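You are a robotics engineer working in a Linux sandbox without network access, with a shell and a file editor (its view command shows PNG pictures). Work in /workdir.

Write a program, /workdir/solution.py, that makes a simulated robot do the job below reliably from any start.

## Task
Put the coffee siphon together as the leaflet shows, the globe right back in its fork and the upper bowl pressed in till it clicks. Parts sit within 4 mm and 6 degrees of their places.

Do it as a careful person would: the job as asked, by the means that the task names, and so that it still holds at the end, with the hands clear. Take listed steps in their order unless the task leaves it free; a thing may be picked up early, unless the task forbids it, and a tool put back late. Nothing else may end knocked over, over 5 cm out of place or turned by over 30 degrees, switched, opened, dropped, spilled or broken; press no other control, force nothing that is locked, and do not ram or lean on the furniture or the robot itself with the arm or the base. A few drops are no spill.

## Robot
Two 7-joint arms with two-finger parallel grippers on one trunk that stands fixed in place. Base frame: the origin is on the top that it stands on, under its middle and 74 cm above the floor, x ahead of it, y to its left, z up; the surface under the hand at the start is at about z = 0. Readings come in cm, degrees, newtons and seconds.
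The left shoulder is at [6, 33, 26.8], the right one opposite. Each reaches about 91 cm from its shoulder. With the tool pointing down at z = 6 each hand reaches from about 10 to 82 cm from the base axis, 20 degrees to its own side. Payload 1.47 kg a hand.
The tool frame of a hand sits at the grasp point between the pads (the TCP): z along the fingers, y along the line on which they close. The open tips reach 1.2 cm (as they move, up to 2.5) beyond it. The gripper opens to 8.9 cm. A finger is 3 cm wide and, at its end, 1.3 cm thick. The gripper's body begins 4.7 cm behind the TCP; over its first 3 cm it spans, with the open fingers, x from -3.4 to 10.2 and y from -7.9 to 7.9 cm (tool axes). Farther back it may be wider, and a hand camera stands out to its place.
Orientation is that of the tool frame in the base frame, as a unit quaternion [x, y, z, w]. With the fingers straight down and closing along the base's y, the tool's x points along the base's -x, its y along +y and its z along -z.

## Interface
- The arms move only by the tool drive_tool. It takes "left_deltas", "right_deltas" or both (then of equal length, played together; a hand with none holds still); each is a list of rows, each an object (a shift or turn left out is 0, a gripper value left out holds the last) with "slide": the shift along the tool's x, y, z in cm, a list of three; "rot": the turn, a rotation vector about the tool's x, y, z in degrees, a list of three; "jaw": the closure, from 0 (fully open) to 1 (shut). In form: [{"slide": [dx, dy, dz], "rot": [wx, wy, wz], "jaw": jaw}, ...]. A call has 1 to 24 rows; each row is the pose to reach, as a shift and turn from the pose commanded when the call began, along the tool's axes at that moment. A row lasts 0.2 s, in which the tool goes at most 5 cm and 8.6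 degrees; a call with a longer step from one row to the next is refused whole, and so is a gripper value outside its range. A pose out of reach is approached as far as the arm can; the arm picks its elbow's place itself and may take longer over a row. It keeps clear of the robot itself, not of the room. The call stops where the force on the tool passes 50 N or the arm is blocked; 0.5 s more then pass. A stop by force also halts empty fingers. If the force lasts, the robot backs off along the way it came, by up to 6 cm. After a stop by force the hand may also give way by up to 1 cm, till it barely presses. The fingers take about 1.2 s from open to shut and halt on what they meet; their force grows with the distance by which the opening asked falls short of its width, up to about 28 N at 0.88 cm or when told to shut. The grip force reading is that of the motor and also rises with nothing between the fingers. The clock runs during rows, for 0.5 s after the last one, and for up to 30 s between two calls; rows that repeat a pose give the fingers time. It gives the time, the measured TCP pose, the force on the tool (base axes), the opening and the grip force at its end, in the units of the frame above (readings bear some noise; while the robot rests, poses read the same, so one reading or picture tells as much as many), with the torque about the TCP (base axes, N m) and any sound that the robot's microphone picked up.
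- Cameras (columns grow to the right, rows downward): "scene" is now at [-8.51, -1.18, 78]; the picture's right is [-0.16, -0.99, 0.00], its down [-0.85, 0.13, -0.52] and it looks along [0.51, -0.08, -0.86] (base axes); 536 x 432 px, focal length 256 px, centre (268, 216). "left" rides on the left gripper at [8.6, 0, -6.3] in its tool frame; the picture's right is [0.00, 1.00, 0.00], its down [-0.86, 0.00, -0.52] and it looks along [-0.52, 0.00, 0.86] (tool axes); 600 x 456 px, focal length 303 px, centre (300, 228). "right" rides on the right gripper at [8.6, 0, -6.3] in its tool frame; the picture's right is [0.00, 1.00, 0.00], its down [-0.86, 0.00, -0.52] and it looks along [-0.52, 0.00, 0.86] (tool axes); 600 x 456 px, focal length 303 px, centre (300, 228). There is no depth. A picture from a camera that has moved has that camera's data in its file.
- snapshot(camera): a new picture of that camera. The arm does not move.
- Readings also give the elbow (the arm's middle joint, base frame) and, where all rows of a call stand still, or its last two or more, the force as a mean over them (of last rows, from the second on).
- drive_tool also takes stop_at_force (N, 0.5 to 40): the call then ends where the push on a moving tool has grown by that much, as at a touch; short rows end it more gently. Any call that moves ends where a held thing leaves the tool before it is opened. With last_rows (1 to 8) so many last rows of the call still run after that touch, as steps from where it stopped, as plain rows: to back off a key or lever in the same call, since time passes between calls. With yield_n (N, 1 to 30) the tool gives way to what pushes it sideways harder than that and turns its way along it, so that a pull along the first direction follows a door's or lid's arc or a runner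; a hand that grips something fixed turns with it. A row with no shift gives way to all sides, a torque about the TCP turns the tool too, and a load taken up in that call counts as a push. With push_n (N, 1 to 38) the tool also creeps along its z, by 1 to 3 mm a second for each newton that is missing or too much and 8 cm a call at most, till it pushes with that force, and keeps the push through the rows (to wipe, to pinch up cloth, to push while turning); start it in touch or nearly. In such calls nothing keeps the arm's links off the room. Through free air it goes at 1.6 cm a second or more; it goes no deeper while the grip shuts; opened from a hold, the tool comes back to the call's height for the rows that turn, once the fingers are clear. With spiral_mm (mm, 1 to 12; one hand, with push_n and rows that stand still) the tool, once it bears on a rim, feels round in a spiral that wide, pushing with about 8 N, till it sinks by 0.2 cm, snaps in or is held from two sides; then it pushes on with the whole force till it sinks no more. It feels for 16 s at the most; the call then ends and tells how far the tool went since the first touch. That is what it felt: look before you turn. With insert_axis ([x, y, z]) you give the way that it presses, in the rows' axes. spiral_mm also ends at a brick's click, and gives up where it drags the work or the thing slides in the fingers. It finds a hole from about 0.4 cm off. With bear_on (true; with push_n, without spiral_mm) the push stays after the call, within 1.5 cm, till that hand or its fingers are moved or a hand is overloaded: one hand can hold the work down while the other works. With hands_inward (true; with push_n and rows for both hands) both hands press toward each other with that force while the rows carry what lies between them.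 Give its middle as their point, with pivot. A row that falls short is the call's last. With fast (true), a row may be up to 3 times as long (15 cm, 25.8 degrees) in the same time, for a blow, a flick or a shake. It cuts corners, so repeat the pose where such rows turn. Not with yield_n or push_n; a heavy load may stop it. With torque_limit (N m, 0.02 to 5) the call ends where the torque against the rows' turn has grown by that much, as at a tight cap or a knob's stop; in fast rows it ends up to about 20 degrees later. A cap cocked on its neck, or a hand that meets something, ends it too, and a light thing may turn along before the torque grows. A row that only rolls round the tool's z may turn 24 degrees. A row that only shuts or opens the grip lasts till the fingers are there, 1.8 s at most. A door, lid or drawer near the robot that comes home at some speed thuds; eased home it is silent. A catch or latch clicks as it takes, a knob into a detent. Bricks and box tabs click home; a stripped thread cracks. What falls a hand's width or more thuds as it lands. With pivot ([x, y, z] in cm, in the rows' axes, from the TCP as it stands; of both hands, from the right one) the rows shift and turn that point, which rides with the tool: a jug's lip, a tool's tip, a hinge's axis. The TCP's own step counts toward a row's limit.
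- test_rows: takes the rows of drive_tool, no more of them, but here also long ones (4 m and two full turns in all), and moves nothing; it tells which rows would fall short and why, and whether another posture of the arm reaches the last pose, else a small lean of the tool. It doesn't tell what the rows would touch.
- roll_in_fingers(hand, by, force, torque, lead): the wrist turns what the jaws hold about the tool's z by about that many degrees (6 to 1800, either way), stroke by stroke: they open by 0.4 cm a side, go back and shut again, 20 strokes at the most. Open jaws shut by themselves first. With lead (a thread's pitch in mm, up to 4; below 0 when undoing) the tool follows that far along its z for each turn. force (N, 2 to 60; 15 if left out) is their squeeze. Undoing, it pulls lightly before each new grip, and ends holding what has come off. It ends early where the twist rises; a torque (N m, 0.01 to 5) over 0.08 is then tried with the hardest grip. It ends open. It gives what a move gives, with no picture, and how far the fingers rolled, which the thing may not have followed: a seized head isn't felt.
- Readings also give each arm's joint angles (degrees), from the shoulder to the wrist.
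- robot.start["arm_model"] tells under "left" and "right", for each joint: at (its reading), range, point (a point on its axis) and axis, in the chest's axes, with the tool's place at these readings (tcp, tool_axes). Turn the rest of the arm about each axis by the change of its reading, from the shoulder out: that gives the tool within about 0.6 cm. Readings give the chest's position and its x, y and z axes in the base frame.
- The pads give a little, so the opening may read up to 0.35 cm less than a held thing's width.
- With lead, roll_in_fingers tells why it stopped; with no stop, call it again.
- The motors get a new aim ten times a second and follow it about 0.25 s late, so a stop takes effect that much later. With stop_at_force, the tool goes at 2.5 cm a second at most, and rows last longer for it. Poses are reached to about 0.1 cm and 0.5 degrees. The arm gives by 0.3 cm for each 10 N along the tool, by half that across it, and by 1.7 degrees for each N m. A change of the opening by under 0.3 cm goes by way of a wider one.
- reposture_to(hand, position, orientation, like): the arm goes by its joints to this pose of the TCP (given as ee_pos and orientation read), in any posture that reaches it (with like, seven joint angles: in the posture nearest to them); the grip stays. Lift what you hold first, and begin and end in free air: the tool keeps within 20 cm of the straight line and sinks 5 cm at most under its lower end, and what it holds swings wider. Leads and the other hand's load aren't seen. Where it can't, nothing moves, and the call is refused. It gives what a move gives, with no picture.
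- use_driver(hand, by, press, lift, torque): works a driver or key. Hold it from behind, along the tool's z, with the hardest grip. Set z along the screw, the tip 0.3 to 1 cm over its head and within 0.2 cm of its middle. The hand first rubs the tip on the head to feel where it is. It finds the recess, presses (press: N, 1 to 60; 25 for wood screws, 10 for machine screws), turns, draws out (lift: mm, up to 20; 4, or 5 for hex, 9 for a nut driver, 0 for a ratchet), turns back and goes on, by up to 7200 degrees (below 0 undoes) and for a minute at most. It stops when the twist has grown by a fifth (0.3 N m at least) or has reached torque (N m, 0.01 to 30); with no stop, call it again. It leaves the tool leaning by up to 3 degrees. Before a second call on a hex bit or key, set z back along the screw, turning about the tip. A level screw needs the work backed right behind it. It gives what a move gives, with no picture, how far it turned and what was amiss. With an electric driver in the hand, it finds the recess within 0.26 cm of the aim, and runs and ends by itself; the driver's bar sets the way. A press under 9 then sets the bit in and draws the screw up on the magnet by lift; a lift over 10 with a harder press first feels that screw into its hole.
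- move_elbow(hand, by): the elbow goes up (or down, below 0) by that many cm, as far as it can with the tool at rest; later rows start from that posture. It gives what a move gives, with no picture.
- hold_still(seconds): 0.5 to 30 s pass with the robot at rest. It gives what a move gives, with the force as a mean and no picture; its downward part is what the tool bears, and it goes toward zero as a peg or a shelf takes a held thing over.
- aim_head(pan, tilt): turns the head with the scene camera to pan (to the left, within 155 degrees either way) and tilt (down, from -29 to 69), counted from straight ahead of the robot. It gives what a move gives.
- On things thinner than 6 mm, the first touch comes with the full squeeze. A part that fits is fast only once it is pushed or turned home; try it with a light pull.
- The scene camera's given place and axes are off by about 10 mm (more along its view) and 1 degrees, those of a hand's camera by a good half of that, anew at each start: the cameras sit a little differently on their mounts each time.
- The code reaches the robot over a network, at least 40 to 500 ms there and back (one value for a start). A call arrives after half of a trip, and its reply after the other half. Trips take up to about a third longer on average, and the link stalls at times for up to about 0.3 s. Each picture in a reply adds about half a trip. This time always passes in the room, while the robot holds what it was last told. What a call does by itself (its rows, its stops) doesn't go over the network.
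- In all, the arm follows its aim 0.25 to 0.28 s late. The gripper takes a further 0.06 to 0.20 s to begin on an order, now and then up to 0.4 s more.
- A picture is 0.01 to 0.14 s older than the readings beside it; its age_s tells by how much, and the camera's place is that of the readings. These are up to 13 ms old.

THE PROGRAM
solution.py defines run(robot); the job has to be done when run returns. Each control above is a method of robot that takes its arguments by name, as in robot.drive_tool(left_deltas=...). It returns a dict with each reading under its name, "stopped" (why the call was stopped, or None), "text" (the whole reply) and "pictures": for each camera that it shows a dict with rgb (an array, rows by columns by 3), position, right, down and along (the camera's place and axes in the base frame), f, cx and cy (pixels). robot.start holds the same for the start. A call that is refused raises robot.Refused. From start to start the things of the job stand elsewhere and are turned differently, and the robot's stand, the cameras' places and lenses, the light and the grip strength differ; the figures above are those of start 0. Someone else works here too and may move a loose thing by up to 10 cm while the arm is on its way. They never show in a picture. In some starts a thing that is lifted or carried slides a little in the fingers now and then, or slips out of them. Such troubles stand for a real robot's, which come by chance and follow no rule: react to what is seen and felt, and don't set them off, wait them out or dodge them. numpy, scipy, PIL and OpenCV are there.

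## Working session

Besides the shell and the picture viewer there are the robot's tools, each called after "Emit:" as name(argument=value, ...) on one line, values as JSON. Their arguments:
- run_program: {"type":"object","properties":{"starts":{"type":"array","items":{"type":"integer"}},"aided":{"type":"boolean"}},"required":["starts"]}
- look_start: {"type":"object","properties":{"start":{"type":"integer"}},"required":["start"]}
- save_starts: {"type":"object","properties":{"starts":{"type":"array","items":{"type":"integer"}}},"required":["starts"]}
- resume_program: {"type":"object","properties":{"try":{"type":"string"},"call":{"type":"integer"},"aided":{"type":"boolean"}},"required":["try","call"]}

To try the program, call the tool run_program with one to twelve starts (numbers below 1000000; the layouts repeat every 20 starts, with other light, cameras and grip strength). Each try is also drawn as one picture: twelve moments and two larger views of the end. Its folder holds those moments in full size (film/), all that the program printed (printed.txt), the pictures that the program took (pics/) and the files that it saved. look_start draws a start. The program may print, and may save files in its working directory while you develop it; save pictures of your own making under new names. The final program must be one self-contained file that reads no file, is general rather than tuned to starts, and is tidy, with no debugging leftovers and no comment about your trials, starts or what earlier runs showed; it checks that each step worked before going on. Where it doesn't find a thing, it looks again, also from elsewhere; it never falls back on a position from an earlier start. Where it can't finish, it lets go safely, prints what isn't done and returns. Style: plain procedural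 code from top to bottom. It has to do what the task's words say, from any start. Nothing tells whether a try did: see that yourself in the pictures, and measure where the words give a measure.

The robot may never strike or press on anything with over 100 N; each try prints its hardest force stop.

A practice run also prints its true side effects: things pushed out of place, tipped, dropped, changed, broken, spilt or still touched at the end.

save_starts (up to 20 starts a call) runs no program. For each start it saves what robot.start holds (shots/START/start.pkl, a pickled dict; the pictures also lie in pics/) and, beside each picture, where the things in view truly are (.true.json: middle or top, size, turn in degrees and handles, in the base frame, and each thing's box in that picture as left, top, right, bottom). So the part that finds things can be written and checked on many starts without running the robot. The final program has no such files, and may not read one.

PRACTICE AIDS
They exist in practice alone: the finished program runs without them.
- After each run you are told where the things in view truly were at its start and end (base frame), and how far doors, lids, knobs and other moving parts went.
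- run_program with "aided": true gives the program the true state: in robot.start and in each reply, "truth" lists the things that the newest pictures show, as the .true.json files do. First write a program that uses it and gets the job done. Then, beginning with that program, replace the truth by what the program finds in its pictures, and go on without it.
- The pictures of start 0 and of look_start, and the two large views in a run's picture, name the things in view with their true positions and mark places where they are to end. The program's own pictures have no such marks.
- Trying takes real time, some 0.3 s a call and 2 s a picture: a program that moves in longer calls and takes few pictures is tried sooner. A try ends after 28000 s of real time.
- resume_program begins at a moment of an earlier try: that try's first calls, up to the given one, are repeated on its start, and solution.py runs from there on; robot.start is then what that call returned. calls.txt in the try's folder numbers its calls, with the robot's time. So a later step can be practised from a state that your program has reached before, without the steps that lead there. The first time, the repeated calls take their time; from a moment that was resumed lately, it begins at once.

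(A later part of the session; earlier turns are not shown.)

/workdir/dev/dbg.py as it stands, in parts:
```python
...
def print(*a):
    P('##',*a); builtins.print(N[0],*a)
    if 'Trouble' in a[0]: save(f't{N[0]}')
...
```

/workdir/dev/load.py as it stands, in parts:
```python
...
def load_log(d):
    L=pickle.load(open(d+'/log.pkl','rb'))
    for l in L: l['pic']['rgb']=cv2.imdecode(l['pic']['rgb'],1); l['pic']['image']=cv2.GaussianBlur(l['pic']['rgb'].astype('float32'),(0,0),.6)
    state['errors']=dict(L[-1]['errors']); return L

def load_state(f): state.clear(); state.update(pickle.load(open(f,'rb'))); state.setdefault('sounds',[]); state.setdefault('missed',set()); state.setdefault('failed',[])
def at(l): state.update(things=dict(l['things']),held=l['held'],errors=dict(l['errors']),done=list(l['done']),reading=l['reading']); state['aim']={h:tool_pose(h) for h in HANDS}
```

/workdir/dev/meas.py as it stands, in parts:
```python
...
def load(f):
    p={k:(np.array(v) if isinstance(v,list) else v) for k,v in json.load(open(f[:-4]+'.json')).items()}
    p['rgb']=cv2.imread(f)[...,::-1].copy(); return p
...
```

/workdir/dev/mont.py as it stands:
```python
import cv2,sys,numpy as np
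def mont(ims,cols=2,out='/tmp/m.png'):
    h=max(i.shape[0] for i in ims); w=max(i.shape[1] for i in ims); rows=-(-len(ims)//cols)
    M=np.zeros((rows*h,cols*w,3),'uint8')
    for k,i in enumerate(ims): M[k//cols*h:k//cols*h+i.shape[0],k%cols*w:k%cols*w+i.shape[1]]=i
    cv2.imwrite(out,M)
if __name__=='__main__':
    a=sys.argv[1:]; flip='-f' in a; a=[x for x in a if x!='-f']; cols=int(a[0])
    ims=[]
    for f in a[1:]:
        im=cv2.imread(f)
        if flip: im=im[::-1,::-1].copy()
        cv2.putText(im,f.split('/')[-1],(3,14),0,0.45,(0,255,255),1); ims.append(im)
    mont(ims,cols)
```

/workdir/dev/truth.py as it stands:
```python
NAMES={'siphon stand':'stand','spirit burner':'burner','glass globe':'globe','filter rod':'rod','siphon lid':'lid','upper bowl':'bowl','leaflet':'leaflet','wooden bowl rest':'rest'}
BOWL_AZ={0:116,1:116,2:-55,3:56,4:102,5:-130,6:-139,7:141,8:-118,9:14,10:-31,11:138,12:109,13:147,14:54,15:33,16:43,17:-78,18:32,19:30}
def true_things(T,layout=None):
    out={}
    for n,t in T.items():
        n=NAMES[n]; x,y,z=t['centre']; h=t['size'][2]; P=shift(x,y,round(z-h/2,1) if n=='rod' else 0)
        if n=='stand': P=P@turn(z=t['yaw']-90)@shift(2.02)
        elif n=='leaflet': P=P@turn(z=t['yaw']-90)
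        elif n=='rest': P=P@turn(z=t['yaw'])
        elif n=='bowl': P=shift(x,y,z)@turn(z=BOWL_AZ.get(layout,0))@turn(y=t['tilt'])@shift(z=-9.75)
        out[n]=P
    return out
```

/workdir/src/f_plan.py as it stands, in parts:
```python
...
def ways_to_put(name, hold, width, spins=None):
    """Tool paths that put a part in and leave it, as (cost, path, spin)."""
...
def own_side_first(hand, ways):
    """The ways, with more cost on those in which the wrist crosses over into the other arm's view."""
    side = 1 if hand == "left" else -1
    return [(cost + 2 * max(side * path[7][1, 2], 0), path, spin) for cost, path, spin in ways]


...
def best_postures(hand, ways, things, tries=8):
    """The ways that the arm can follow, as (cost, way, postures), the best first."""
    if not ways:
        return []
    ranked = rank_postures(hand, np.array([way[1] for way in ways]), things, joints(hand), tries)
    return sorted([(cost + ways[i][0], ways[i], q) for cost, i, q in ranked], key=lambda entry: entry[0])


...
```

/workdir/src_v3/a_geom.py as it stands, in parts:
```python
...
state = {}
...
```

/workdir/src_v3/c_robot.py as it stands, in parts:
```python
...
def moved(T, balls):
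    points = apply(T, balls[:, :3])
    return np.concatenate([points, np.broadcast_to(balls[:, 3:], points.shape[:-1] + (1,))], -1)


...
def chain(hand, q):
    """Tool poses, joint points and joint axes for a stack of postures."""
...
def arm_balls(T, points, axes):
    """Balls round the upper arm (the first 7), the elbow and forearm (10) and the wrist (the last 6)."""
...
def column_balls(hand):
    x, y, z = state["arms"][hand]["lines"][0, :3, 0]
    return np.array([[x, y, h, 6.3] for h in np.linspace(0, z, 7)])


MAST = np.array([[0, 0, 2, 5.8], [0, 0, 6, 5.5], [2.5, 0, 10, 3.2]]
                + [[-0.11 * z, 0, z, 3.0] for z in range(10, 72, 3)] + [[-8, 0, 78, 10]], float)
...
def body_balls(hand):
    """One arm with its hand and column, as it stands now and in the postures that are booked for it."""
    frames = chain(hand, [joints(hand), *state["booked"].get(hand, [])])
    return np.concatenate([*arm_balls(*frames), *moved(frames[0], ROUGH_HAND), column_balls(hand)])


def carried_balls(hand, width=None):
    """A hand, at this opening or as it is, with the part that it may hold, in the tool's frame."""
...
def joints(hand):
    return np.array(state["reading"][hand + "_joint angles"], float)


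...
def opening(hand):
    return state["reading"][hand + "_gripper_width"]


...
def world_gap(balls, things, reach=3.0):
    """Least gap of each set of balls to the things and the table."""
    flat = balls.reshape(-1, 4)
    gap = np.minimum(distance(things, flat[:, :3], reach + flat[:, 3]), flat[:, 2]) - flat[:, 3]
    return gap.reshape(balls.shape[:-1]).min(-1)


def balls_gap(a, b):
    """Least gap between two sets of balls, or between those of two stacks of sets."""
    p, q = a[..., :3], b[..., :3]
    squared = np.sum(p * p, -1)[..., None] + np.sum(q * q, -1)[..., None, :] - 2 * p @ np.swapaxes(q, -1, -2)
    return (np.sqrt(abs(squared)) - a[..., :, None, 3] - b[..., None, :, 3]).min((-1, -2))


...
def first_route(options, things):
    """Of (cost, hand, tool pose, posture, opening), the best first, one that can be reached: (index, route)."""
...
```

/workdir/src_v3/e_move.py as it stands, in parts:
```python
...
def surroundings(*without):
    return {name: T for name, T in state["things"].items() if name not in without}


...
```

```bash
cd /workdir; cat > /tmp/v.py <<'E'
exec(open('/workdir/dev/load.py').read())
d='runs/025_start87'; L=load_log(d); load_state(d+'/state_111.pkl'); hi=state['plans']; load_state(d+'/state_42.pkl'); lo=state['plans']; at(L[12]); print(lo,hi,L[12]['pic']['camera'],joints('left'),joints('right'),L[13]['reading']['left_joint angles'])
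h,n,hold=state['held']; ways=own_side_first(h,ways_to_put(n,hold,opening(h)))
for p in range(hi,lo,-1):
    state['plans']=p; r=best_postures(h,ways,surroundings(n))
    if not r or abs(r[0][2][0]-L[13]['reading']['left_joint angles']).max()>8: continue
    k,route=first_route([(c,h,w[1][0],q[0],None) for c,w,q in r],surroundings(n))
    stops = [q for a, b in zip(route, route[1:]) for q in np.linspace(a, b, int(abs(b - a).max() / 60) + 2)[1:]]
    z=chain(h,stops)[0][:,2,3]; print(p,z)
    if abs(z[0]-33.66)<1:
        print(np.array(route).round()); pickle.dump([route[0]]+stops,open('/tmp/route.pkl','wb'))
        for q in np.concatenate([np.linspace(a,b,6) for a,b in zip([route[0]]+stops,stops)]):
            f=chain(h,q); arm=arm_balls(*f)[0]
            print(q.round(),f[0][0,:3,3].round(),'elbow',f[1][0,3].round(),'mast %.1f'%balls_gap(arm[:7],MAST),'col %.1f'%balls_gap(arm[4:7],column_balls('left')),'other %.1f'%balls_gap(arm[:7],body_balls('right')),'self %.1f %.1f'%(balls_gap(arm[:7],arm[-6:]),balls_gap(arm[:7],moved(f[0][0],carried_balls(h)))),'world %.1f'%world_gap(arm[None,:7],surroundings(n),9)[0])
        break
E
python3 /tmp/v.py
```

```text
10 81 scene [  7.2 -37.6  62.8 156.7  29.4  91.5 -17. ] [-36.3 -11.5  -3.5  88.5 -10.9 113.1 105.1] [40.5, 31.9, 24.5, 110.5, 31.9, 68.9, 43.0]
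77 [22.95 19.5   7.98]
76 [33.5  32.73 37.57  7.98]
[[  7. -38.  63. 157.  29.  92. -17.]
 [ 13. -45.  38. 130.  13. 129. -19.]
 [ -4. -11.  54. 102.  19.  76.  43.]
 [ 40.  32.  25. 110.  32.  69.  43.]]
[  7. -38.  63. 157.  29.  92. -17.] [ 7. 19. 12.] elbow [-10.  30.  51.] mast 19.2 col 1.9 other 43.4 self 8.7 6.6 world 23.3
[  8. -39.  58. 151.  26.  99. -17.] [ 8. 18. 15.] elbow [-11.  31.  51.] mast 19.3 col 1.9 other 43.4 self 11.7 6.0 world 23.3
[  9. -41.  53. 146.  23. 106. -18.] [ 8. 17. 20.] elbow [-11.  32.  51.] mast 19.3 col 1.9 other 43.5 self 14.7 6.3 world 23.2
[ 11. -42.  48. 141.  20. 114. -18.] [ 8. 17. 24.] elbow [-11.  32.  51.] mast 19.4 col 1.9 other 43.6 self 17.5 4.4 world 23.2
[ 12. -44.  43. 135.  16. 121. -19.] [ 8. 18. 29.] elbow [-12.  33.  51.] mast 19.4 col 1.9 other 43.7 self 19.9 1.8 world 23.1
[ 13. -45.  38. 130.  13. 129. -19.] [ 7. 19. 34.] elbow [-12.  34.  50.] mast 19.4 col 1.9 other 43.8 self 21.8 0.7 world 23.1
[ 13. -45.  38. 130.  13. 129. -19.] [ 7. 19. 34.] elbow [-12.  34.  50.] mast 19.4 col 1.9 other 43.8 self 21.8 0.7 world 23.1
[ 11. -42.  39. 127.  14. 124. -13.] [10. 17. 33.] elbow [-11.  33.  51.] mast 19.4 col 1.9 other 43.6 self 23.2 3.9 world 23.2
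[ 10. -38.  41. 124.  14. 118.  -7.] [12. 14. 33.] elbow [-9. 32. 52.] mast 19.3 col 1.9 other 43.5 self 24.0 7.4 world 23.3
[  8. -35.  43. 122.  15. 113.  -0.] [14. 11. 33.] elbow [-8. 31. 53.] mast 19.3 col 1.9 other 43.4 self 24.7 10.9 world 23.4
[  6. -32.  44. 119.  16. 108.   6.] [17.  8. 33.] elbow [-6. 31. 54.] mast 19.1 col 1.9 other 43.2 self 25.4 14.3 world 23.5
[  5. -28.  46. 116.  16. 102.  12.] [19.  5. 33.] elbow [-5. 30. 54.] mast 19.1 col 1.9 other 43.1 self 26.2 17.6 world 23.6
[  5. -28.  46. 116.  16. 102.  12.] [19.  5. 33.] elbow [-5. 30. 54.] mast 19.1 col 1.9 other 43.1 self 26.2 17.6 world 23.6
[  3. -25.  48. 113.  17.  97.  18.] [21.  2. 33.] elbow [-3. 30. 55.] mast 19.0 col 1.9 other 43.0 self 26.9 20.9 world 23.7
[  1. -21.  49. 110.  17.  92.  24.] [23. -1. 34.] elbow [-2. 29. 55.] mast 19.1 col 1.9 other 42.9 self 27.6 24.3 world 23.7
[ -0. -18.  51. 108.  18.  87.  30.] [25. -4. 35.] elbow [ 0. 29. 56.] mast 19.1 col 1.9 other 42.7 self 28.2 27.7 world 23.8
[ -2. -15.  53. 105.  19.  81.  37.] [27. -7. 36.] elbow [ 2. 29. 56.] mast 19.3 col 1.9 other 42.6 self 28.3 30.0 world 23.8
[ -4. -11.  54. 102.  19.  76.  43.] [ 30. -10.  38.] elbow [ 4. 29. 56.] mast 19.5 col 1.9 other 42.5 self 28.4 31.9 world 23.8
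[ -4. -11.  54. 102.  19.  76.  43.] [ 30. -10.  38.] elbow [ 4. 29. 56.] mast 19.5 col 1.9 other 42.5 self 28.4 31.9 world 23.8
[  5.  -2.  48. 104.  22.  75.  43.] [ 28. -11.  34.] elbow [ 8. 29. 56.] mast 19.6 col 1.9 other 42.7 self 28.3 32.1 world 23.9
[ 14.   6.  42. 105.  24.  73.  43.] [ 26. -13.  29.] elbow [12. 28. 56.] mast 19.5 col 1.9 other 42.5 self 28.2 32.4 world 23.9
[ 23.  15.  37. 107.  27.  72.  43.] [ 23. -14.  22.] elbow [15. 26. 54.] mast 19.5 col 1.9 other 42.2 self 28.0 32.7 world 23.8
[ 32.  23.  31. 109.  29.  70.  43.] [ 18. -14.  15.] elbow [18. 22. 52.] mast 19.0 col 1.9 other 41.6 self 27.9 33.1 world 23.7
[ 40.  32.  25. 110.  32.  69.  43.] [ 13. -13.   8.] elbow [20. 19. 49.] mast 18.3 col 1.9 other 41.0 self 27.6 33.5 world 22.6
```

```bash
cd /workdir; ls; cat build.sh; wc -l src/*.py; cat src/a_geom.py src/b_shapes.py
```

```text
build.sh
dev
pics
runs
shots
solution.py
src
src_v2
src_v3
start0
tab.py
#!/bin/bash
cd /workdir; cat src/[a-z]_*.py > solution.py
[ "$1" = dbg ] && cat dev/dbg.py >> solution.py
[ -n "$2" ] && echo "RESUME='$2'" >> solution.py
[ -n "$3" ] && echo "UNTIL='$3'" >> solution.py
python3 -c "exec(open('/workdir/solution.py').read())" && wc -l solution.py
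  198 src/a_geom.py
   45 src/b_shapes.py
  321 src/c_robot.py
  186 src/d_fit.py
  194 src/d_search.py
  196 src/e_move.py
  271 src/f_plan.py
  186 src/g_look.py
  336 src/h_steps.py
 1933 total
"""Assemble a coffee siphon: burner, globe, upper bowl, filter rod, lid.

Lengths are in cm, angles in degrees, forces in N. Poses are 4 x 4 matrices in the base frame.
"""
import re
from itertools import product

import cv2
import numpy as np
from scipy.ndimage import map_coordinates
from scipy.spatial import ConvexHull
from scipy.spatial.transform import Rotation

HANDS = ("left", "right")
UP = np.array([0.0, 0.0, 1.0])

# What is known at the moment: the robot's readings, the things' poses, the cameras' errors.
state = {}


class Trouble(Exception):
    """A step did not go as planned."""


# ---------------------------------------------------------------- poses

def unit(v):
    v = np.asarray(v, float)
    return v / np.maximum(np.linalg.norm(v, axis=-1, keepdims=True), 1e-9)


def shift(x=0.0, y=0.0, z=0.0):
    T = np.eye(4)
    T[:3, 3] = x, y, z
    return T


def turn(x=0.0, y=0.0, z=0.0):
    T = np.eye(4)
    T[:3, :3] = Rotation.from_rotvec([x, y, z], degrees=True).as_matrix()
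    return T


def inverse(T):
    return np.linalg.inv(T)


def apply(T, points):
    return points @ np.swapaxes(T[..., :3, :3], -1, -2) + T[..., None, :3, 3]


def from_twist(d):
    return shift(*d[:3]) @ turn(*d[3:])


def to_twist(T):
    return np.r_[T[:3, 3], Rotation.from_matrix(T[:3, :3]).as_rotvec(degrees=True)]


def angle_between(a, b):
    return np.degrees(np.arccos(np.clip(np.sum(unit(a) * unit(b), -1), -1, 1)))


def polyline(poses, step, angle):
    """The poses with as many put in between as keep the steps within the given sizes."""
    out = [poses[0]]
    for a, b in zip(poses, poses[1:]):
        d = to_twist(inverse(a) @ b)
        n = max(1, int(np.ceil(max(np.linalg.norm(d[:3]) / step, np.linalg.norm(d[3:]) / angle) - 1e-6)))
        out += [a @ from_twist(d * k / n) for k in range(1, n + 1)]
    return np.array(out)


# ---------------------------------------------------------------- shapes

DARK, WARM, PALE, GLASS, WHITE, STEEL = range(6)


def distance_field(outline):
    """Signed distance to a flat outline: a grid, the place of its first cell and the cells' size."""
    low, high = outline.min(0) - 8, outline.max(0) + 8
    cell = (high - low).max() / 700
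    size = ((high - low) / cell).astype(int)
    inside = np.zeros((size[1], size[0]), np.uint8)
    cv2.fillPoly(inside, [np.round((outline - low) / cell * 16).astype(np.int32)], 1, shift=4)
    out, into = (cv2.distanceTransform(m, cv2.DIST_L2, cv2.DIST_MASK_PRECISE) for m in (1 - inside, inside))
    return (out - np.maximum(into - 1, 0)) * cell, low, cell


def sides(outline):
    """Start, span and outward normal of each side of a counter-clockwise outline."""
    span = np.roll(outline, -1, 0) - outline
    return outline, span, unit(span[:, ::-1] * [1, -1])


def spread(length, gap=0.35):
    n = max(1, int(round(length / gap)))
    return (np.arange(n) + 0.5) / n


def lathe(profile, colour, at=np.eye(4)):
    """A turned part from its (radius, height) profile.

    Each row of its edges is a point, the edge's direction and the normals of the two faces.
    """
    start, span, normal = sides(np.array(profile, float))

    def revolve(v, a):
        return np.stack([v[0] * np.cos(a), v[0] * np.sin(a), v[1] + 0 * a], 1)

    edges = []
    facets, half = np.arange(48) * np.pi / 24, np.pi / 48
    for i, (p, d, n) in enumerate(zip(start, span, normal)):
        if p[0] > 0 and normal[i - 1] @ d < 0:
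            a = spread(max(2 * np.pi * p[0], 8)) * 2 * np.pi
            edges.append(np.stack([revolve(p, a), revolve((1, 0), a + np.pi / 2),
                                   revolve(normal[i - 1], a), revolve(n, a)], 1))
        if max(p[0], p[0] + d[0]) > 0 and abs(d[1]) > 0.12:
            for t in spread(np.linalg.norm(d)):
                edges.append(np.stack([revolve(p + t * d, facets), revolve(unit(d), facets),
                                       revolve(n, facets - half), revolve(n, facets + half)], 1))
    whole = np.r_[start, start[::-1] * [-1, 1]] if start[0, 0] == 0 else start
    return {"field": distance_field(whole), "heights": None, "edges": np.concatenate(edges),
            "at": at, "colour": colour}


def prism(outline, low, high, colour, at=np.eye(4)):
    """A flat part from its outline and the heights of its two faces."""
    start, span, normal = sides(np.array(outline, float))
    edges = []
    for i, (p, d, n) in enumerate(zip(start, span, normal)):
        for z, face in ((low, -UP), (high, UP)):
            edges += [[[*(p + t * d), z], [*unit(d), 0], [*n, 0], face] for t in spread(np.linalg.norm(d))]
        if normal[i - 1] @ d < 0:
            edges += [[[*p, low + t * (high - low)], UP, [*normal[i - 1], 0], [*n, 0]]
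                      for t in spread(high - low)]
    return {"field": distance_field(start), "heights": (low, high), "edges": np.array(edges, float),
            "at": at, "colour": colour}


def block(x0, x1, y0, y1, z0, z1, colour, at=np.eye(4)):
    return prism([(x0, y0), (x1, y0), (x1, y1), (x0, y1)], z0, z1, colour, at)


def arc(x, y, radius, first, last, n=7):
    return [(x + radius * np.cos(a), y + radius * np.sin(a)) for a in np.radians(np.linspace(first, last, n))]


def mirrored(half):
    return half + [(x, -y) for x, y in half[::-1] if abs(y) > 1e-6]


def shape(*parts):
    edges = []
    for part in parts:
        e = part["edges"] @ part["at"][:3, :3].T
        e[:, 0] += part["at"][:3, 3]
        edges.append(e)
        part["from"] = inverse(part["at"])
    counts = [len(e) for e in edges]
    edges = np.concatenate(edges)
    return {"parts": parts, "edges": edges, "box": (edges[:, 0].min(0), edges[:, 0].max(0)),
            "colour": np.repeat([p["colour"] for p in parts], counts)}


def shape_distance(name, points, opaque_only=False):
    """Signed distance from points, given in a thing's own frame, to its surface."""
    best = np.full(len(points), 99.0)
    for part in SHAPES[name]["parts"]:
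        if opaque_only and part["colour"] == GLASS:
            continue
        x, y, z = apply(part["from"], points).T
        (grid, low, cell), heights = part["field"], part["heights"]
        u, v = (x, y) if heights else (np.hypot(x, y), z)
        u, v = (u - low[0]) / cell + 0.5, (v - low[1]) / cell + 0.5
        col, row = np.clip(u, 0, grid.shape[1] - 1), np.clip(v, 0, grid.shape[0] - 1)
        d = grid[row.astype(int), col.astype(int)] + np.maximum(abs(u - col), abs(v - row)) * cell
        if heights:
            h = np.maximum(heights[0] - z, z - heights[1])
            d = np.where((d > 0) & (h > 0), np.hypot(d, h), np.maximum(d, h))
        best = np.minimum(best, d)
    return best


def distance(things, points, reach=6.0, opaque_only=False):
    """Distance from each point to the nearest of the things; beyond reach it may be too small."""
    best = np.full(len(points), 99.0)
    for name, T in things.items():
        local = apply(inverse(T), points)
        low, high = SHAPES[name]["box"]
        d = np.linalg.norm(np.maximum(np.maximum(low - local, local - high), 0), axis=1)
        near = d < np.minimum(reach, np.maximum(best, 1e-3))
        if near.any():
            d[near] = shape_distance(name, local[near], opaque_only)
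        best = np.minimum(best, d)
    return best


# The stand's frame lies under its ring, with x out of the fork; a part's lies at its lower end.
BASE_TOP, RING_TOP, FORK_TOP, COLLAR_LOW, GLOBE_TOP = 1.4, 1.95, 16.55, 9.65, 11.2
COLLAR_RADIUS, BOWL_SEAT, BOWL_RIM, REST_TOP, LID_SEAT = 2.46, 9.5, 19.5, 10.4, 0.7
ROD_SEAT, ROD_TOP, ROD_SUNK = 4.5, 12.3, 1.4
ROD_IN_REST = shift(4.5, 0, REST_TOP - ROD_SEAT)
PARTS = ("burner", "globe", "bowl", "rod", "lid")
FIXTURES = ("stand", "rest", "leaflet")
BOARD = shift(9.63, 0, 0.58) @ turn(y=-30)

SHAPES = {
    "stand": shape(
        prism(mirrored(arc(4.15, 3.22, 3.05, 0, 95) + arc(-8.15, 2.14, 3.05, 95, 180)), 0, BASE_TOP, DARK),
        lathe([(2.7, BASE_TOP), (3.1, BASE_TOP), (3.1, 1.85), (3, RING_TOP), (2.8, RING_TOP), (2.7, 1.85)], STEEL),
        lathe([(0, BASE_TOP), (0.56, BASE_TOP), (0.56, 4.5), (0.85, 4.5), (1.3, 6), (1.3, 13), (0.88, 15), (0.56, 15),
               (0.56, 16.8), (0.85, 16.95), (0.85, 17.4), (0.65, 17.7), (0, 17.7)], STEEL, shift(-8.2)),
        prism(mirrored(arc(0, 0, 1.97, 180, 90) + [(2.65, 1.97), (3.4, 2.3), (3.4, 3), (-1.8, 3), (-4.2, 1.1),
                                                   (-9.45, 1.1)]), FORK_TOP - 0.6, FORK_TOP, STEEL)),
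    "burner": shape(
        lathe([(0, 0), (2.3, 0), (2.48, 0.18), (2.48, 2.4), (2.32, 2.62), (1.15, 3.23), (1.15, 3.6), (0.62, 3.6),
               (0.62, 4), (0.4, 4), (0.4, 4.4), (0.22, 4.6), (0, 4.6)], WARM)),
    "globe": shape(
        lathe([(1.65, COLLAR_LOW), (COLLAR_RADIUS, COLLAR_LOW), (COLLAR_RADIUS, GLOBE_TOP), (1.65, GLOBE_TOP)], DARK),
        lathe([(0, 0)] + arc(0, 3.8, 3.88, -77, 63, 14) + [(1.76, COLLAR_LOW), (0, COLLAR_LOW)], GLASS)),
    "bowl": shape(
        lathe([(0, 7.75), (1.3, 7.75), (1.55, 8.35), (1.58, BOWL_SEAT), (2.08, BOWL_SEAT), (2.08, 10.2), (0, 10.2)],
              DARK),
        lathe([(0, 0), (0.58, 0), (0.58, 7.75), (0, 7.75)], GLASS),
        lathe([(0, 10.2), (1.2, 10.2), (2.58, 11.25), (2.92, 12.6), (2.92, BOWL_RIM), (0, BOWL_RIM)], GLASS)),
    "rod": shape(
        lathe([(0, 0), (0.3, 0), (0.3, ROD_SEAT), (0.85, 4.7), (1.03, 5.3), (0.72, 6.3), (0.43, 6.8), (0.45, 10),
               (0.67, 10.6), (0.65, 12.1), (0.5, ROD_TOP), (0, ROD_TOP)], WHITE)),
    "lid": shape(
        lathe([(0, 0), (2.3, 0), (2.58, LID_SEAT), (3.05, LID_SEAT), (3.07, 0.95), (2.9, 1.08), (0.72, 1.3),
               (0.88, 1.85), (0.88, 2.95), (0.75, 3.1), (0, 3.1)], DARK)),
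    "rest": shape(
        block(-7.6, 7.6, -4, 4, 0, 0.6, WARM), block(-7, 7, -3.2, 3.2, 8.65, REST_TOP, WARM),
        block(-7, -6, -3.2, 3.2, 0.6, 8.65, WARM), block(6, 7, -3.2, 3.2, 0.6, 8.65, WARM)),
    "leaflet": shape(
        block(-0.2, 0, -21, 21, 0, 30, PALE, BOARD), block(-9.65, 9.65, -21, 21, 0, 0.5, PALE),
        *[prism([(-8.5, 0.5), (9, 0.5), (-2.5, 20)], y - 0.15, y + 0.15, PALE, turn(x=90)) for y in (-14, 14)]),
    "unseen": shape(
        prism(mirrored([(100, 90), (-30, 90), (-30, 34)] + arc(6, 33, 16, 175, -175, 16) + [(-30, 32)]), 0, 27, PALE)),
}
```

```bash
cd /workdir; cat src/c_robot.py
```

```text
# ---------------------------------------------------------------- the robot's body

OPEN = 8.9
ELBOW_RANGE = (20, 165)

# The robot keeps its elbows up: it does not take a posture in which one hangs lower than this.
MOST_SAG = 6

# How far an arm that travels keeps from the things if it can, and at the least.
WIDE_BERTH, LEAST_BERTH = 5.0, 2.5


def tip_depth(width):
    """How far the fingertips reach beyond the TCP at this opening."""
    return np.sqrt(5.5 ** 2 - (width / 2 - 0.9) ** 2) - 3.0


def box_balls(x0, x1, y0, y1, z0, z1, gap=1.3):
    """Balls (x, y, z, radius) that fill a box, with bare points along its edges."""
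    low, high = np.minimum([x0, y0, z0], [x1, y1, z1]), np.maximum([x0, y0, z0], [x1, y1, z1])
    r = (high - low).min() / 2
    core = np.meshgrid(*[np.linspace(a + r, b - r, int(np.ceil((b - a - 2 * r) / (1.3 * r) - 1e-6)) + 1)
                         for a, b in zip(low, high)])
    grid = np.stack(np.meshgrid(*[np.linspace(a, b, int(np.ceil((b - a) / gap)) + 1)
                                  for a, b in zip(low, high)]), -1).reshape(-1, 3)
    rim = grid[(np.isclose(grid, low) | np.isclose(grid, high)).sum(1) >= 2]
    return np.r_[np.stack([*core, 0 * core[0] + r], -1).reshape(-1, 4), np.c_[rim, np.zeros(len(rim))]]


def finger_balls(width):
    y, z = width / 2, tip_depth(width)
    one = np.r_[box_balls(-1.55, 1.55, y, y + 1.3, z - 4.3, z, 1.1),
                [[0, y + 1.1, z - 5, 1.2], [0, y + 1.9, z - 6.1, 1.3]]]
    return np.r_[one, one * [1, -1, 1, 1]]


PALM = np.r_[
    box_balls(-2.7, 2.7, -4.9, 4.9, -10.1, -4.7, 2.5),
    [[0, y, z, 3.5] for y in (-1.8, 0, 1.8) for z in (-10, -12.3)],
    [[0, 0, z, 3.9] for z in (-15, -17.5, -20)],
    [[0, s * y, z, 0.9] for s in (-1, 1) for y, z in ((6.2, -4.6), (6.9, -5.5), (7.5, -6.6), (6.2, -7.3))],
    box_balls(-5.9, -3.4, -1.7, 1.7, -11.8, -8, 2),
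    box_balls(7.2, 10.4, -1.5, 1.5, -9, -5.8, 1.7),
    [[x, 0, z, 0.8] for x, z in ((4, -11.6), (5.2, -10.8), (6.4, -10))],
]


def hand_balls(width):
    return np.r_[finger_balls(width), PALM]


def thing_balls(name):
    """Bare points on the surface of a thing that is carried."""
    points = SHAPES[name]["edges"][:, 0]
    _, keep = np.unique(np.round(points / 1.2), axis=0, return_index=True)
    return np.c_[points[keep], np.zeros(len(keep))]


def moved(T, balls):
    points = apply(T, balls[:, :3])
    return np.concatenate([points, np.broadcast_to(balls[:, 3:], points.shape[:-1] + (1,))], -1)


def arm_model(given, chest):
    """An arm's model in the base frame, with each joint's turn as three matrices: 1, sine and 1 - cosine."""
    points, axes = np.array(given["point"]) + chest, unit(given["axis"])
    K = np.zeros((7, 4, 4))
    K[:, :3, :3] = np.cross(np.eye(3), axes[:, None])
    K[:, :3, 3] = np.cross(points, axes)
    tool = shift(*(given["tcp"] + chest))
    tool[:3, :3] = Rotation.from_matrix(np.array(given["tool_axes"]).T).as_matrix()
    limits = np.array(given["range"], float) + [4, -4]
    limits[3] = ELBOW_RANGE
    return {"at": np.array(given["at"]), "K": K, "tool": tool, "limits": limits.T,
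            "lines": np.stack([np.c_[points, np.ones(7)], np.c_[axes, np.zeros(7)]], 2)}


def chain(hand, q):
    """Tool poses, joint points and joint axes for a stack of postures."""
    model = state["arms"][hand]
    a = np.radians(np.atleast_2d(q) - model["at"])[..., None, None]
    frames = np.eye(4) + np.sin(a) * model["K"] + (1 - np.cos(a)) * (model["K"] @ model["K"])
    for i in range(1, 7):
        frames[:, i] = frames[:, i - 1] @ frames[:, i]
    lines = frames @ model["lines"]
    return frames[:, 6] @ model["tool"], lines[..., :3, 0], lines[..., :3, 1]


def arm_balls(T, points, axes):
    """Balls round the upper arm (the first 7), the elbow and forearm (10) and the wrist (the last 6)."""
    shoulder, top, elbow, wrist, flange = (points[:, i] for i in (1, 2, 3, 4, 6))
    upper, fore = top - shoulder, axes[:, 4] * np.sign(np.sum(axes[:, 4] * (elbow - wrist), 1))[:, None]
    bow = axes[:, 5] * np.sign(shoulder[:, 1:2])
    knee, head = (wrist + 22 * fore + elbow) / 2, flange - 9.7 * T[:, :3, 2]
    balls = [(shoulder + f * upper + s * 6 * axes[:, 1], 5.8) for f in (0.1, 0.3) for s in (-1, 1)]
    balls += [(shoulder + f * upper, 6.5) for f in (0.5, 0.7, 0.9)]
    balls += [(p + s * 5 * axes[:, 3], 5.3) for p in (elbow, knee) for s in (-1, 1)]
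    balls += [(wrist + d * fore + s * bow, r) for d, s, r in (
        (24, 0, 6), (19, 1, 5), (14.5, 3.3, 5), (10, 4.8, 4.8), (5, 5, 4.8), (7, 0, 4.5), (0, 4.6, 5.4), (0, -2.8, 5.3))]
    balls += [(p, 4.2) for p in (head, head - 2 * T[:, :3, 2], head + 3 * T[:, :3, 2], (head + wrist) / 2)]
    centres, radii = zip(*balls)
    return np.dstack([np.stack(centres, 1), np.tile(radii, (len(T), 1))])


def column_balls(hand):
    x, y, z = state["arms"][hand]["lines"][0, :3, 0]
    return np.array([[x, y, h, 6.3] for h in np.linspace(0, z, 7)])


MAST = np.array([[0, 0, 2, 5.8], [0, 0, 6, 5.5], [2.5, 0, 10, 3.2]]
                + [[-0.11 * z, 0, z, 3.0] for z in range(10, 72, 3)] + [[-8, 0, 78, 10]], float)
ROUGH_HAND = np.array([[0, -4, -1, 3.5], [0, 4, -1, 3.5], [0, -3.5, -6.5, 5], [0, 3.5, -6.5, 5],
                       [0, 0, -12, 6.3], [0, 0, -18, 4.5], [8.5, 0, -7.5, 3]])


def body_balls(hand):
    """One arm with its hand and column, as it stands now and in the postures that are booked for it."""
    frames = chain(hand, [joints(hand), *state["booked"].get(hand, [])])
    return np.concatenate([*arm_balls(*frames), *moved(frames[0], ROUGH_HAND), column_balls(hand)])


def carried_balls(hand, width=None):
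    """A hand, at this opening or as it is, with the part that it may hold, in the tool's frame."""
    balls = hand_balls(opening(hand) if width is None else width)
    if state["held"] and state["held"][0] == hand:
        _, name, hold = state["held"]
        return np.r_[balls, moved(inverse(hold), thing_balls(name))]
    return balls


def other(hand):
    return HANDS[hand == "left"]


def free_hands():
    return [hand for hand in HANDS if not (state["held"] and state["held"][0] == hand)]


def joints(hand):
    return np.array(state["reading"][hand + "_joint angles"], float)


def tool_pose(hand):
    T = shift(*state["reading"][hand + "_ee_pos"])
    T[:3, :3] = Rotation.from_quat(state["reading"][hand + "_orientation"]).as_matrix()
    return T


def opening(hand):
    return state["reading"][hand + "_gripper_width"]


def solve_arm(hand, poses, seeds, rounds=40):
    """Postures for a stack of tool poses, each from its seed, and which of them reach their pose."""
    q, (low, high) = np.array(seeds, float), state["arms"][hand]["limits"]
    poses = np.broadcast_to(poses, (len(q), 4, 4))
    busy = np.arange(len(q))
    for _ in range(rounds):
        T, points, axes = chain(hand, q[busy])
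        twist = Rotation.from_matrix(poses[busy, :3, :3] @ T[:, :3, :3].transpose(0, 2, 1)).as_rotvec()
        error = np.c_[poses[busy, :3, 3] - T[:, :3, 3], 20 * twist]
        J = np.concatenate([np.cross(axes, T[:, None, :3, 3] - points), 20 * axes], 2)
        step = np.degrees(J @ np.linalg.solve(J.transpose(0, 2, 1) @ J + 2 * np.eye(6), error[..., None]))[..., 0]
        step /= np.maximum(1, abs(step).max(1, keepdims=True) / 25)
        q[busy] = np.clip(q[busy] + step, low, high)
        busy = busy[np.linalg.norm(error, axis=1) > 0.05]
        if not len(busy):
            break
    return q, ~np.isin(np.arange(len(q)), busy)


def seed_postures(hand, poses, rng):
    """Random postures with the elbow up and the arm turned toward each pose."""
    n, (shoulder, axis) = len(poses), state["arms"][hand]["lines"][0, :3].T
    way = poses[:, :3, 3] - 20 * poses[:, :3, 2] - shoulder
    q = rng.uniform([-45, -40, -50, 50, -170, -40, -170], [45, 40, 50, 140, 170, 140, 170], (n, 7))
    q[:, 0] += np.degrees(np.arctan2(way[:, 1], way[:, 0])) * axis[2]
    return np.clip(q, *state["arms"][hand]["limits"])


# ---------------------------------------------------------------- clearances

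def world_gap(balls, things, reach=3.0):
    """Least gap of each set of balls to the things and the table."""
    flat = balls.reshape(-1, 4)
    gap = np.minimum(distance(things, flat[:, :3], reach + flat[:, 3]), flat[:, 2]) - flat[:, 3]
    return gap.reshape(balls.shape[:-1]).min(-1)


def balls_gap(a, b):
    """Least gap between two sets of balls, or between those of two stacks of sets."""
    p, q = a[..., :3], b[..., :3]
    squared = np.sum(p * p, -1)[..., None] + np.sum(q * q, -1)[..., None, :] - 2 * p @ np.swapaxes(q, -1, -2)
    return (np.sqrt(abs(squared)) - a[..., :, None, 3] - b[..., None, :, 3]).min((-1, -2))


def arm_gap(hand, q, things):
    """Least gap of each posture's links to the things, and of its links and hand to the robot."""
    frames = chain(hand, q)
    arm, rough = arm_balls(*frames), moved(frames[0], ROUGH_HAND)
    end = np.concatenate([arm[:, -6:], rough], 1)
    return np.min([world_gap(arm, things), balls_gap(arm, MAST),
                   balls_gap(rough, MAST) + 1,
                   balls_gap(np.concatenate([arm, rough], 1), body_balls(other(hand))) - 1,
                   balls_gap(end, column_balls(hand)), balls_gap(end, arm[:, :7]) + 1,
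                   balls_gap(rough, arm[:, 7:13]) + 2], 0)


def sag(points):
    """How far the elbow of each posture is below the highest place to which it could swing."""
    elbow, line = points[:, 3] - points[:, 1], unit(points[:, 4] - points[:, 1])
    out = elbow - line * np.sum(elbow * line, 1, keepdims=True)
    return np.linalg.norm(out, axis=1) * np.linalg.norm(line[:, :2], axis=1) - out[:, 2]


def follow(hand, q, path):
    """The postures along a stack of tool paths, from the first ones on, and which paths are kept to."""
    postures, good = [q], np.ones(len(q), bool)
    for k in range(1, path.shape[1]):
        q, reached = solve_arm(hand, path[:, k], q, 8)
        good &= reached & (abs(q - postures[-1]).max(1) < 22)
        postures.append(q)
    return np.stack(postures, 1), good


def rank_postures(hand, paths, things, near, tries=10):
    """Ways for the arm along tool paths of equal length: (cost, path's index, postures), the best first."""
    rng = np.random.default_rng(state["plans"])
    state["plans"] += 1
    index = np.repeat(np.arange(len(paths)), tries)
    seeds = seed_postures(hand, paths[index, 0], rng)
    seeds[::tries] = near
    q, good = solve_arm(hand, paths[index, 0], seeds)
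    if good.any():
        good[good] = arm_gap(hand, q[good], things) > 1
    if not good.any():
        return []
    q, kept = follow(hand, q[good], paths[index[good]])
    q, index = q[kept], index[good][kept]
    if not len(q):
        return []
    gap = arm_gap(hand, q.reshape(-1, 7), things).reshape(len(q), -1).min(1)
    low, high = state["arms"][hand]["limits"]
    slack = np.minimum(q - low, high - q).min((1, 2))
    bend = abs(q[:, :, 5]).min(1)
    hang = sag(chain(hand, q[:, 0])[1])
    cost = (np.maximum(4 - gap, 0) + np.maximum(20 - slack, 0) / 7 + np.maximum(20 - bend, 0) / 10
            + np.maximum(hang - 1.5, 0) / 2 + abs(q[:, 0] - near).sum(1) / 200)
    return [(cost[i], index[i], q[i]) for i in np.argsort(cost) if gap[i] > 1 and slack[i] > 1 and hang[i] < MOST_SAG]


def joint_route(hand, start, goal, things, load, attempts, margin):
    """A route in joint space on which the arm, with these balls at its tool, keeps a margin from the things; or None.

    Where the straight one is blocked, a tree is grown from each end in so many attempts.
    """
    def room(q):
        tools, points, axes = chain(hand, q)
        balls = moved(tools, load)
        return np.min([world_gap(np.hstack([balls, arm_balls(tools, points, axes)]), things, margin + 0.5) - margin,
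                       arm_gap(hand, q, {}) - 2, MOST_SAG - sag(points),
                       balls_gap(balls[:, ::12], np.r_[MAST, column_balls(hand), body_balls(other(hand))]) - 1], 0)

    ends = np.array([start, goal])
    excused = np.maximum(-room(ends), 0) + 0.1

    def advance(a, b):
        """The last posture on the straight way from a to b before anything comes too near."""
        q = np.linspace(a, b, int(abs(b - a).max() / 2) + 2)
        excuse = (excused * np.clip(1.3 - abs(q[:, None] - ends).max(2) / 15, 0, 1)).max(1)
        for first in range(1, len(q), 12):
            blocked = np.flatnonzero(room(q[first:first + 12]) + excuse[first:first + 12] < 0)
            if len(blocked):
                return q[max(first + blocked[0] - 3, 0)]
        return b

    if advance(start, goal) is goal:
        return [start, goal]
    if not attempts:
        return None
    rng, lifts = np.random.default_rng(state["plans"]), np.repeat([10, 22], 2)
    seeds = start + rng.uniform(0, 1, (attempts, 1)) * (goal - start) + rng.normal(0, 15, (attempts, 7))
    seeds[:4] = start, goal, start, goal
    poses = chain(hand, seeds)[0]
    poses[:4, 2, 3] += lifts
    poses[4:, :3, 3] += rng.uniform(0.2, 1, (attempts - 4, 1)) * (
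        rng.uniform([20, -35, 25], [60, 35, 60], (attempts - 4, 3)) - poses[4:, :3, 3])
    trees = [[[start]], [[goal]]]
    for attempt, target in enumerate(solve_arm(hand, poses, seeds, 12)[0]):
        grown, fixed = trees[attempt % 2], trees[1 - attempt % 2]
        branch = min(grown, key=lambda b: np.linalg.norm(b[-1] - target))
        node = advance(branch[-1], target)
        if abs(node - branch[-1]).max() < 3:
            continue
        grown.append(branch + [node])
        branch = min(fixed, key=lambda b: np.linalg.norm(b[-1] - node))
        reached = advance(branch[-1], node)
        if reached is node:
            left = (grown[-1] + branch[::-1])[::-1 if attempt % 2 else 1]
            route = [left.pop(0)]
            while left:
                k = next(k for k in range(len(left))[::-1] if k == 0 or advance(route[-1], left[k]) is left[k])
                route, left = route + [left[k]], left[k + 1:]
            return route
        fixed.append(branch + [reached])
    return None


def first_route(options, things):
    """Of (cost, hand, tool pose, posture, opening), the best first, one that can be reached: (index, route)."""
    near_best = [k for k, option in enumerate(options[:10]) if option[0] < options[0][0] + 1]
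    for k, attempts, margin in ([(k, 0, WIDE_BERTH) for k in near_best] + [(k, 30, WIDE_BERTH) for k in near_best[:2]]
                                + [(k, 0, LEAST_BERTH) for k in near_best]
                                + [(k, 60, LEAST_BERTH) for k in range(min(len(options), 8))]):
        _, hand, _, posture, width = options[k]
        route = joint_route(hand, joints(hand), posture, things, carried_balls(hand, width), attempts, margin)
        if route:
            return k, route
    return None, None
```

```bash
cd /workdir; cat src/e_move.py
```

```text
# ---------------------------------------------------------------- moving

CAMERA = shift(8.6, 0, -6.3) @ turn(y=-31.2) @ turn(z=90)


def surroundings(*without):
    return {name: T for name, T in state["things"].items() if name not in without}


def call(control, **arguments):
    """Use one of the robot's controls and keep its readings."""
    try:
        reply = getattr(state["robot"], control)(**arguments)
    except state["robot"].Refused as refusal:
        raise Trouble(f"{control} was refused: {refusal}") from refusal
    if "left_ee_pos" in reply:
        state["reading"] = reply
        state["sounds"] += re.findall(r"heard: (.*)", reply["text"])
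        if state["held"]:
            hand, name, hold = state["held"]
            state["things"][name] = tool_pose(hand) @ inverse(hold)
    return reply


def clicked():
    """Whether the bowl has been heard to click in, and not to pop out again."""
    heard = re.findall("snap|click|pop", " ".join(state["sounds"]))
    return bool(heard) and heard[-1] != "pop"


def pause(seconds=0.5):
    call("hold_still", seconds=seconds)


def check_hold():
    """Make sure that the part which is being carried is still between the fingers."""
    if state["held"]:
        hand, name, _ = state["held"]
        if state["reading"][hand + "_grip_force"] < 12 or state["reading"].get("stopped"):
            pause(1.5)
        if opening(hand) < 0.4 or state["reading"][hand + "_grip_force"] < 5:
            state["held"] = None
            del state["things"][name]
            state["doubted"].add(name)
            raise Trouble(f"the {name} is no longer in the fingers")


def snapshot(camera):
    return as_picture(camera, call("snapshot", camera=camera)["pictures"][camera])


def seems_gone(pictures, name):
    """Whether one of the pictures lacks a thing's edges where it should show them, and no other has them."""
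    loose, lacking = {name: on_table(name, state["things"][name], 0.3)}, False
    for picture in pictures:
        share, sought = fit([picture], state["things"], loose, (5, 3, 2))[1][name]
        if share > 0.5 and sought > 15:
            return False
        lacking |= share < 0.33 and sought > (40 if picture["camera"] in HANDS else 15)
    return lacking


def look(camera):
    """A picture, taken at rest. Once the things are known, it also has to show that none has been moved."""
    pause()
    check_hold()
    picture = snapshot(camera)
    watched = set() if "unseen" in state["things"] else set(state["things"]) - state["doubted"] - state["missed"]
    for name in sorted(watched - set(state["done"])):
        if seems_gone([picture], name) and seems_gone([snapshot(camera) for camera in CAMERA_SLACK], name):
            state["doubted"].add(name)
            state["missed"].add(name)
            raise Trouble(f"the {name} is not where it was")
    return picture


def drive(hand, poses, **options):
    """Move the tool through the poses, one row each. Returns why it stopped, or None."""
    for first in range(0, len(poses), 24):
        part = poses[first:first + 24]
        twists = [to_twist(inverse(state["aim"][hand]) @ T) for T in part]
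        rows = [{"slide": d[:3].tolist(), "rot": d[3:].tolist()} for d in twists]
        stopped = call("drive_tool", **{hand + "_deltas": rows}, **options)["stopped"]
        if not stopped and (abs(to_twist(inverse(part[-1]) @ tool_pose(hand))) > [2, 2, 2, 5, 5, 5]).any():
            stopped = "out of reach"
        state["aim"][hand] = tool_pose(hand) if stopped else part[-1]
        check_hold()
        if stopped:
            return stopped
    return None


def glide(hand, *poses, step=2.0, **options):
    """Move the tool in straight lines from pose to pose. Returns why it stopped, or None."""
    return drive(hand, polyline([state["aim"][hand], *poses], step, 2 * step)[1:], **options)


def home_in(hand, goal, **options):
    """Glide to a pose and take up what the arm lags behind its aim. Returns why it stopped, or None."""
    stopped = glide(hand, goal, **options)
    for _ in range(3):
        miss = inverse(tool_pose(hand)) @ goal
        if stopped or (abs(to_twist(miss)) < [0.04, 0.04, 0.04, 0.25, 0.25, 0.25]).all():
            break
        stopped = glide(hand, state["aim"][hand] @ miss, **options)
    return stopped


def set_opening(hand, width):
    call("drive_tool", **{hand + "_deltas": [{"jaw": float(np.clip(1 - width / OPEN, 0, 1))}]})


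def reposture(hand, end, goal):
    """Take the arm to a posture, in halves if the robot refuses the whole way. Tells whether it got there."""
    try:
        stopped = call("reposture_to", hand=hand, position=goal[:3, 3].tolist(), like=end.tolist(),
                       orientation=Rotation.from_matrix(goal[:3, :3]).as_quat().tolist())["stopped"]
    except Trouble:
        middle = (joints(hand) + end) / 2
        return (abs(end - middle).max() > 8 and reposture(hand, middle, chain(hand, middle)[0][0])
                and abs(joints(hand) - end).max() < 1.5 * abs(end - middle).max() and reposture(hand, end, goal))
    state["aim"][hand] = tool_pose(hand) if stopped else goal
    check_hold()
    if stopped:
        raise Trouble(f"the {hand} arm stopped: {stopped}")
    elbows = chain(hand, [joints(hand), end])[1][:, 3]
    return np.linalg.norm(elbows[0] - elbows[1]) < 4 and abs(joints(hand) - end).max() < 60


def travel(options, things):
    """Take an arm to the best that it can reach of (cost, hand, tool pose, posture, opening or None).

    Where the robot refuses a route or leaves it, a new one is planned. Returns the option's index, or None.
    """
    order = list(range(len(options)))
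    if options and "unseen" not in things:
        look("scene")
    for _ in range(4):
        k, route = first_route([options[i] for i in order], things)
        if not route:
            break
        chosen = order.pop(k)
        _, hand, goal, _, width = options[chosen]
        if width is not None:
            set_opening(hand, width)
        stops = [q for a, b in zip(route, route[1:]) for q in np.linspace(a, b, int(abs(b - a).max() / 60) + 2)[1:]]
        if all(reposture(hand, q, goal if q is stops[-1] else chain(hand, q)[0][0]) for q in stops):
            return chosen
        order = [i for i in order if options[i][1] == hand] + [chosen]
    return None


def go_to_one_of(hand, poses):
    """Take the empty hand to the easiest of the poses. Tells whether there was one."""
    things = surroundings()
    poses = poses[world_gap(moved(poses, carried_balls(hand)), things) > 2.5]
    ranked = rank_postures(hand, poses[:, None], things, joints(hand), 6)[:3] if len(poses) else []
    return travel([(cost, hand, poses[i], q[0], None) for cost, i, q in ranked], things) is not None


def view_poses(target, away, leans, bearings, rolls=range(0, 360, 30)):
    """Tool poses that aim the hand's camera at a point, leaning from straight above toward the bearings."""
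    return np.array([shift(*target) @ turn(z=b) @ turn(y=lean) @ shift(z=away) @ turn(z=r - b) @ turn(x=180)
                     for lean in leans for b in bearings for r in rolls]) @ inverse(CAMERA)


def park(hand):
    """Fold an arm away, high and to its own side, with its camera on the table there."""
    side = 1 if hand == "left" else -1
    for x, y in ((36, 48), (46, 36), (20, 52)):
        poses = view_poses((x, side * y, 0), 58, [20], [side * 130])
        if np.linalg.norm((tool_pose(hand) @ CAMERA - poses[0] @ CAMERA)[:3, 3]) < 2 or go_to_one_of(hand, poses):
            return


def withdraw(hand):
    """Draw a hand, with what it holds, out from among the things and up."""
    tool, balls = tool_pose(hand), carried_balls(hand)
    things = surroundings("unseen", *(state["held"] or ())[1:2])
    if tool[2, 3] > 40 and world_gap(moved(tool[None], balls), things)[0] > 2.5:
        return
    frame = state["things"].get("stand", np.eye(4))
    ways = [-tool[:3, 2]] + [(frame @ turn(z=a))[:3, 0] + 0.04 * UP for a in range(0, 360, 45)]
    rise, choices = shift(z=max(34 - tool[2, 3], 9)), []
    for out in [0 * UP] + [far * way for far in (4, 8, 14) for way in ways]:
        corners = [shift(*out) @ tool, rise @ shift(*out) @ tool]
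        path = polyline([tool, *corners], 1.5, 1)[1:]
        postures, kept = follow(hand, joints(hand)[None], path[None, ::3])
        gaps = np.r_[world_gap(moved(path, balls), things), arm_gap(hand, postures[0], things)]
        choices.append((np.sum(np.maximum(0.5 - gaps, 0) ** 2) + 0.02 * np.linalg.norm(out) + 0.5 * (not kept[0]),
                        corners))
    corners = min(choices, key=lambda choice: choice[0])[1]
    glide(hand, corners[0], shift(z=6) @ corners[0], stop_at_force=8)
    glide(hand, shift(z=corners[1][2, 3] - state["aim"][hand][2, 3]) @ state["aim"][hand], step=3)
```

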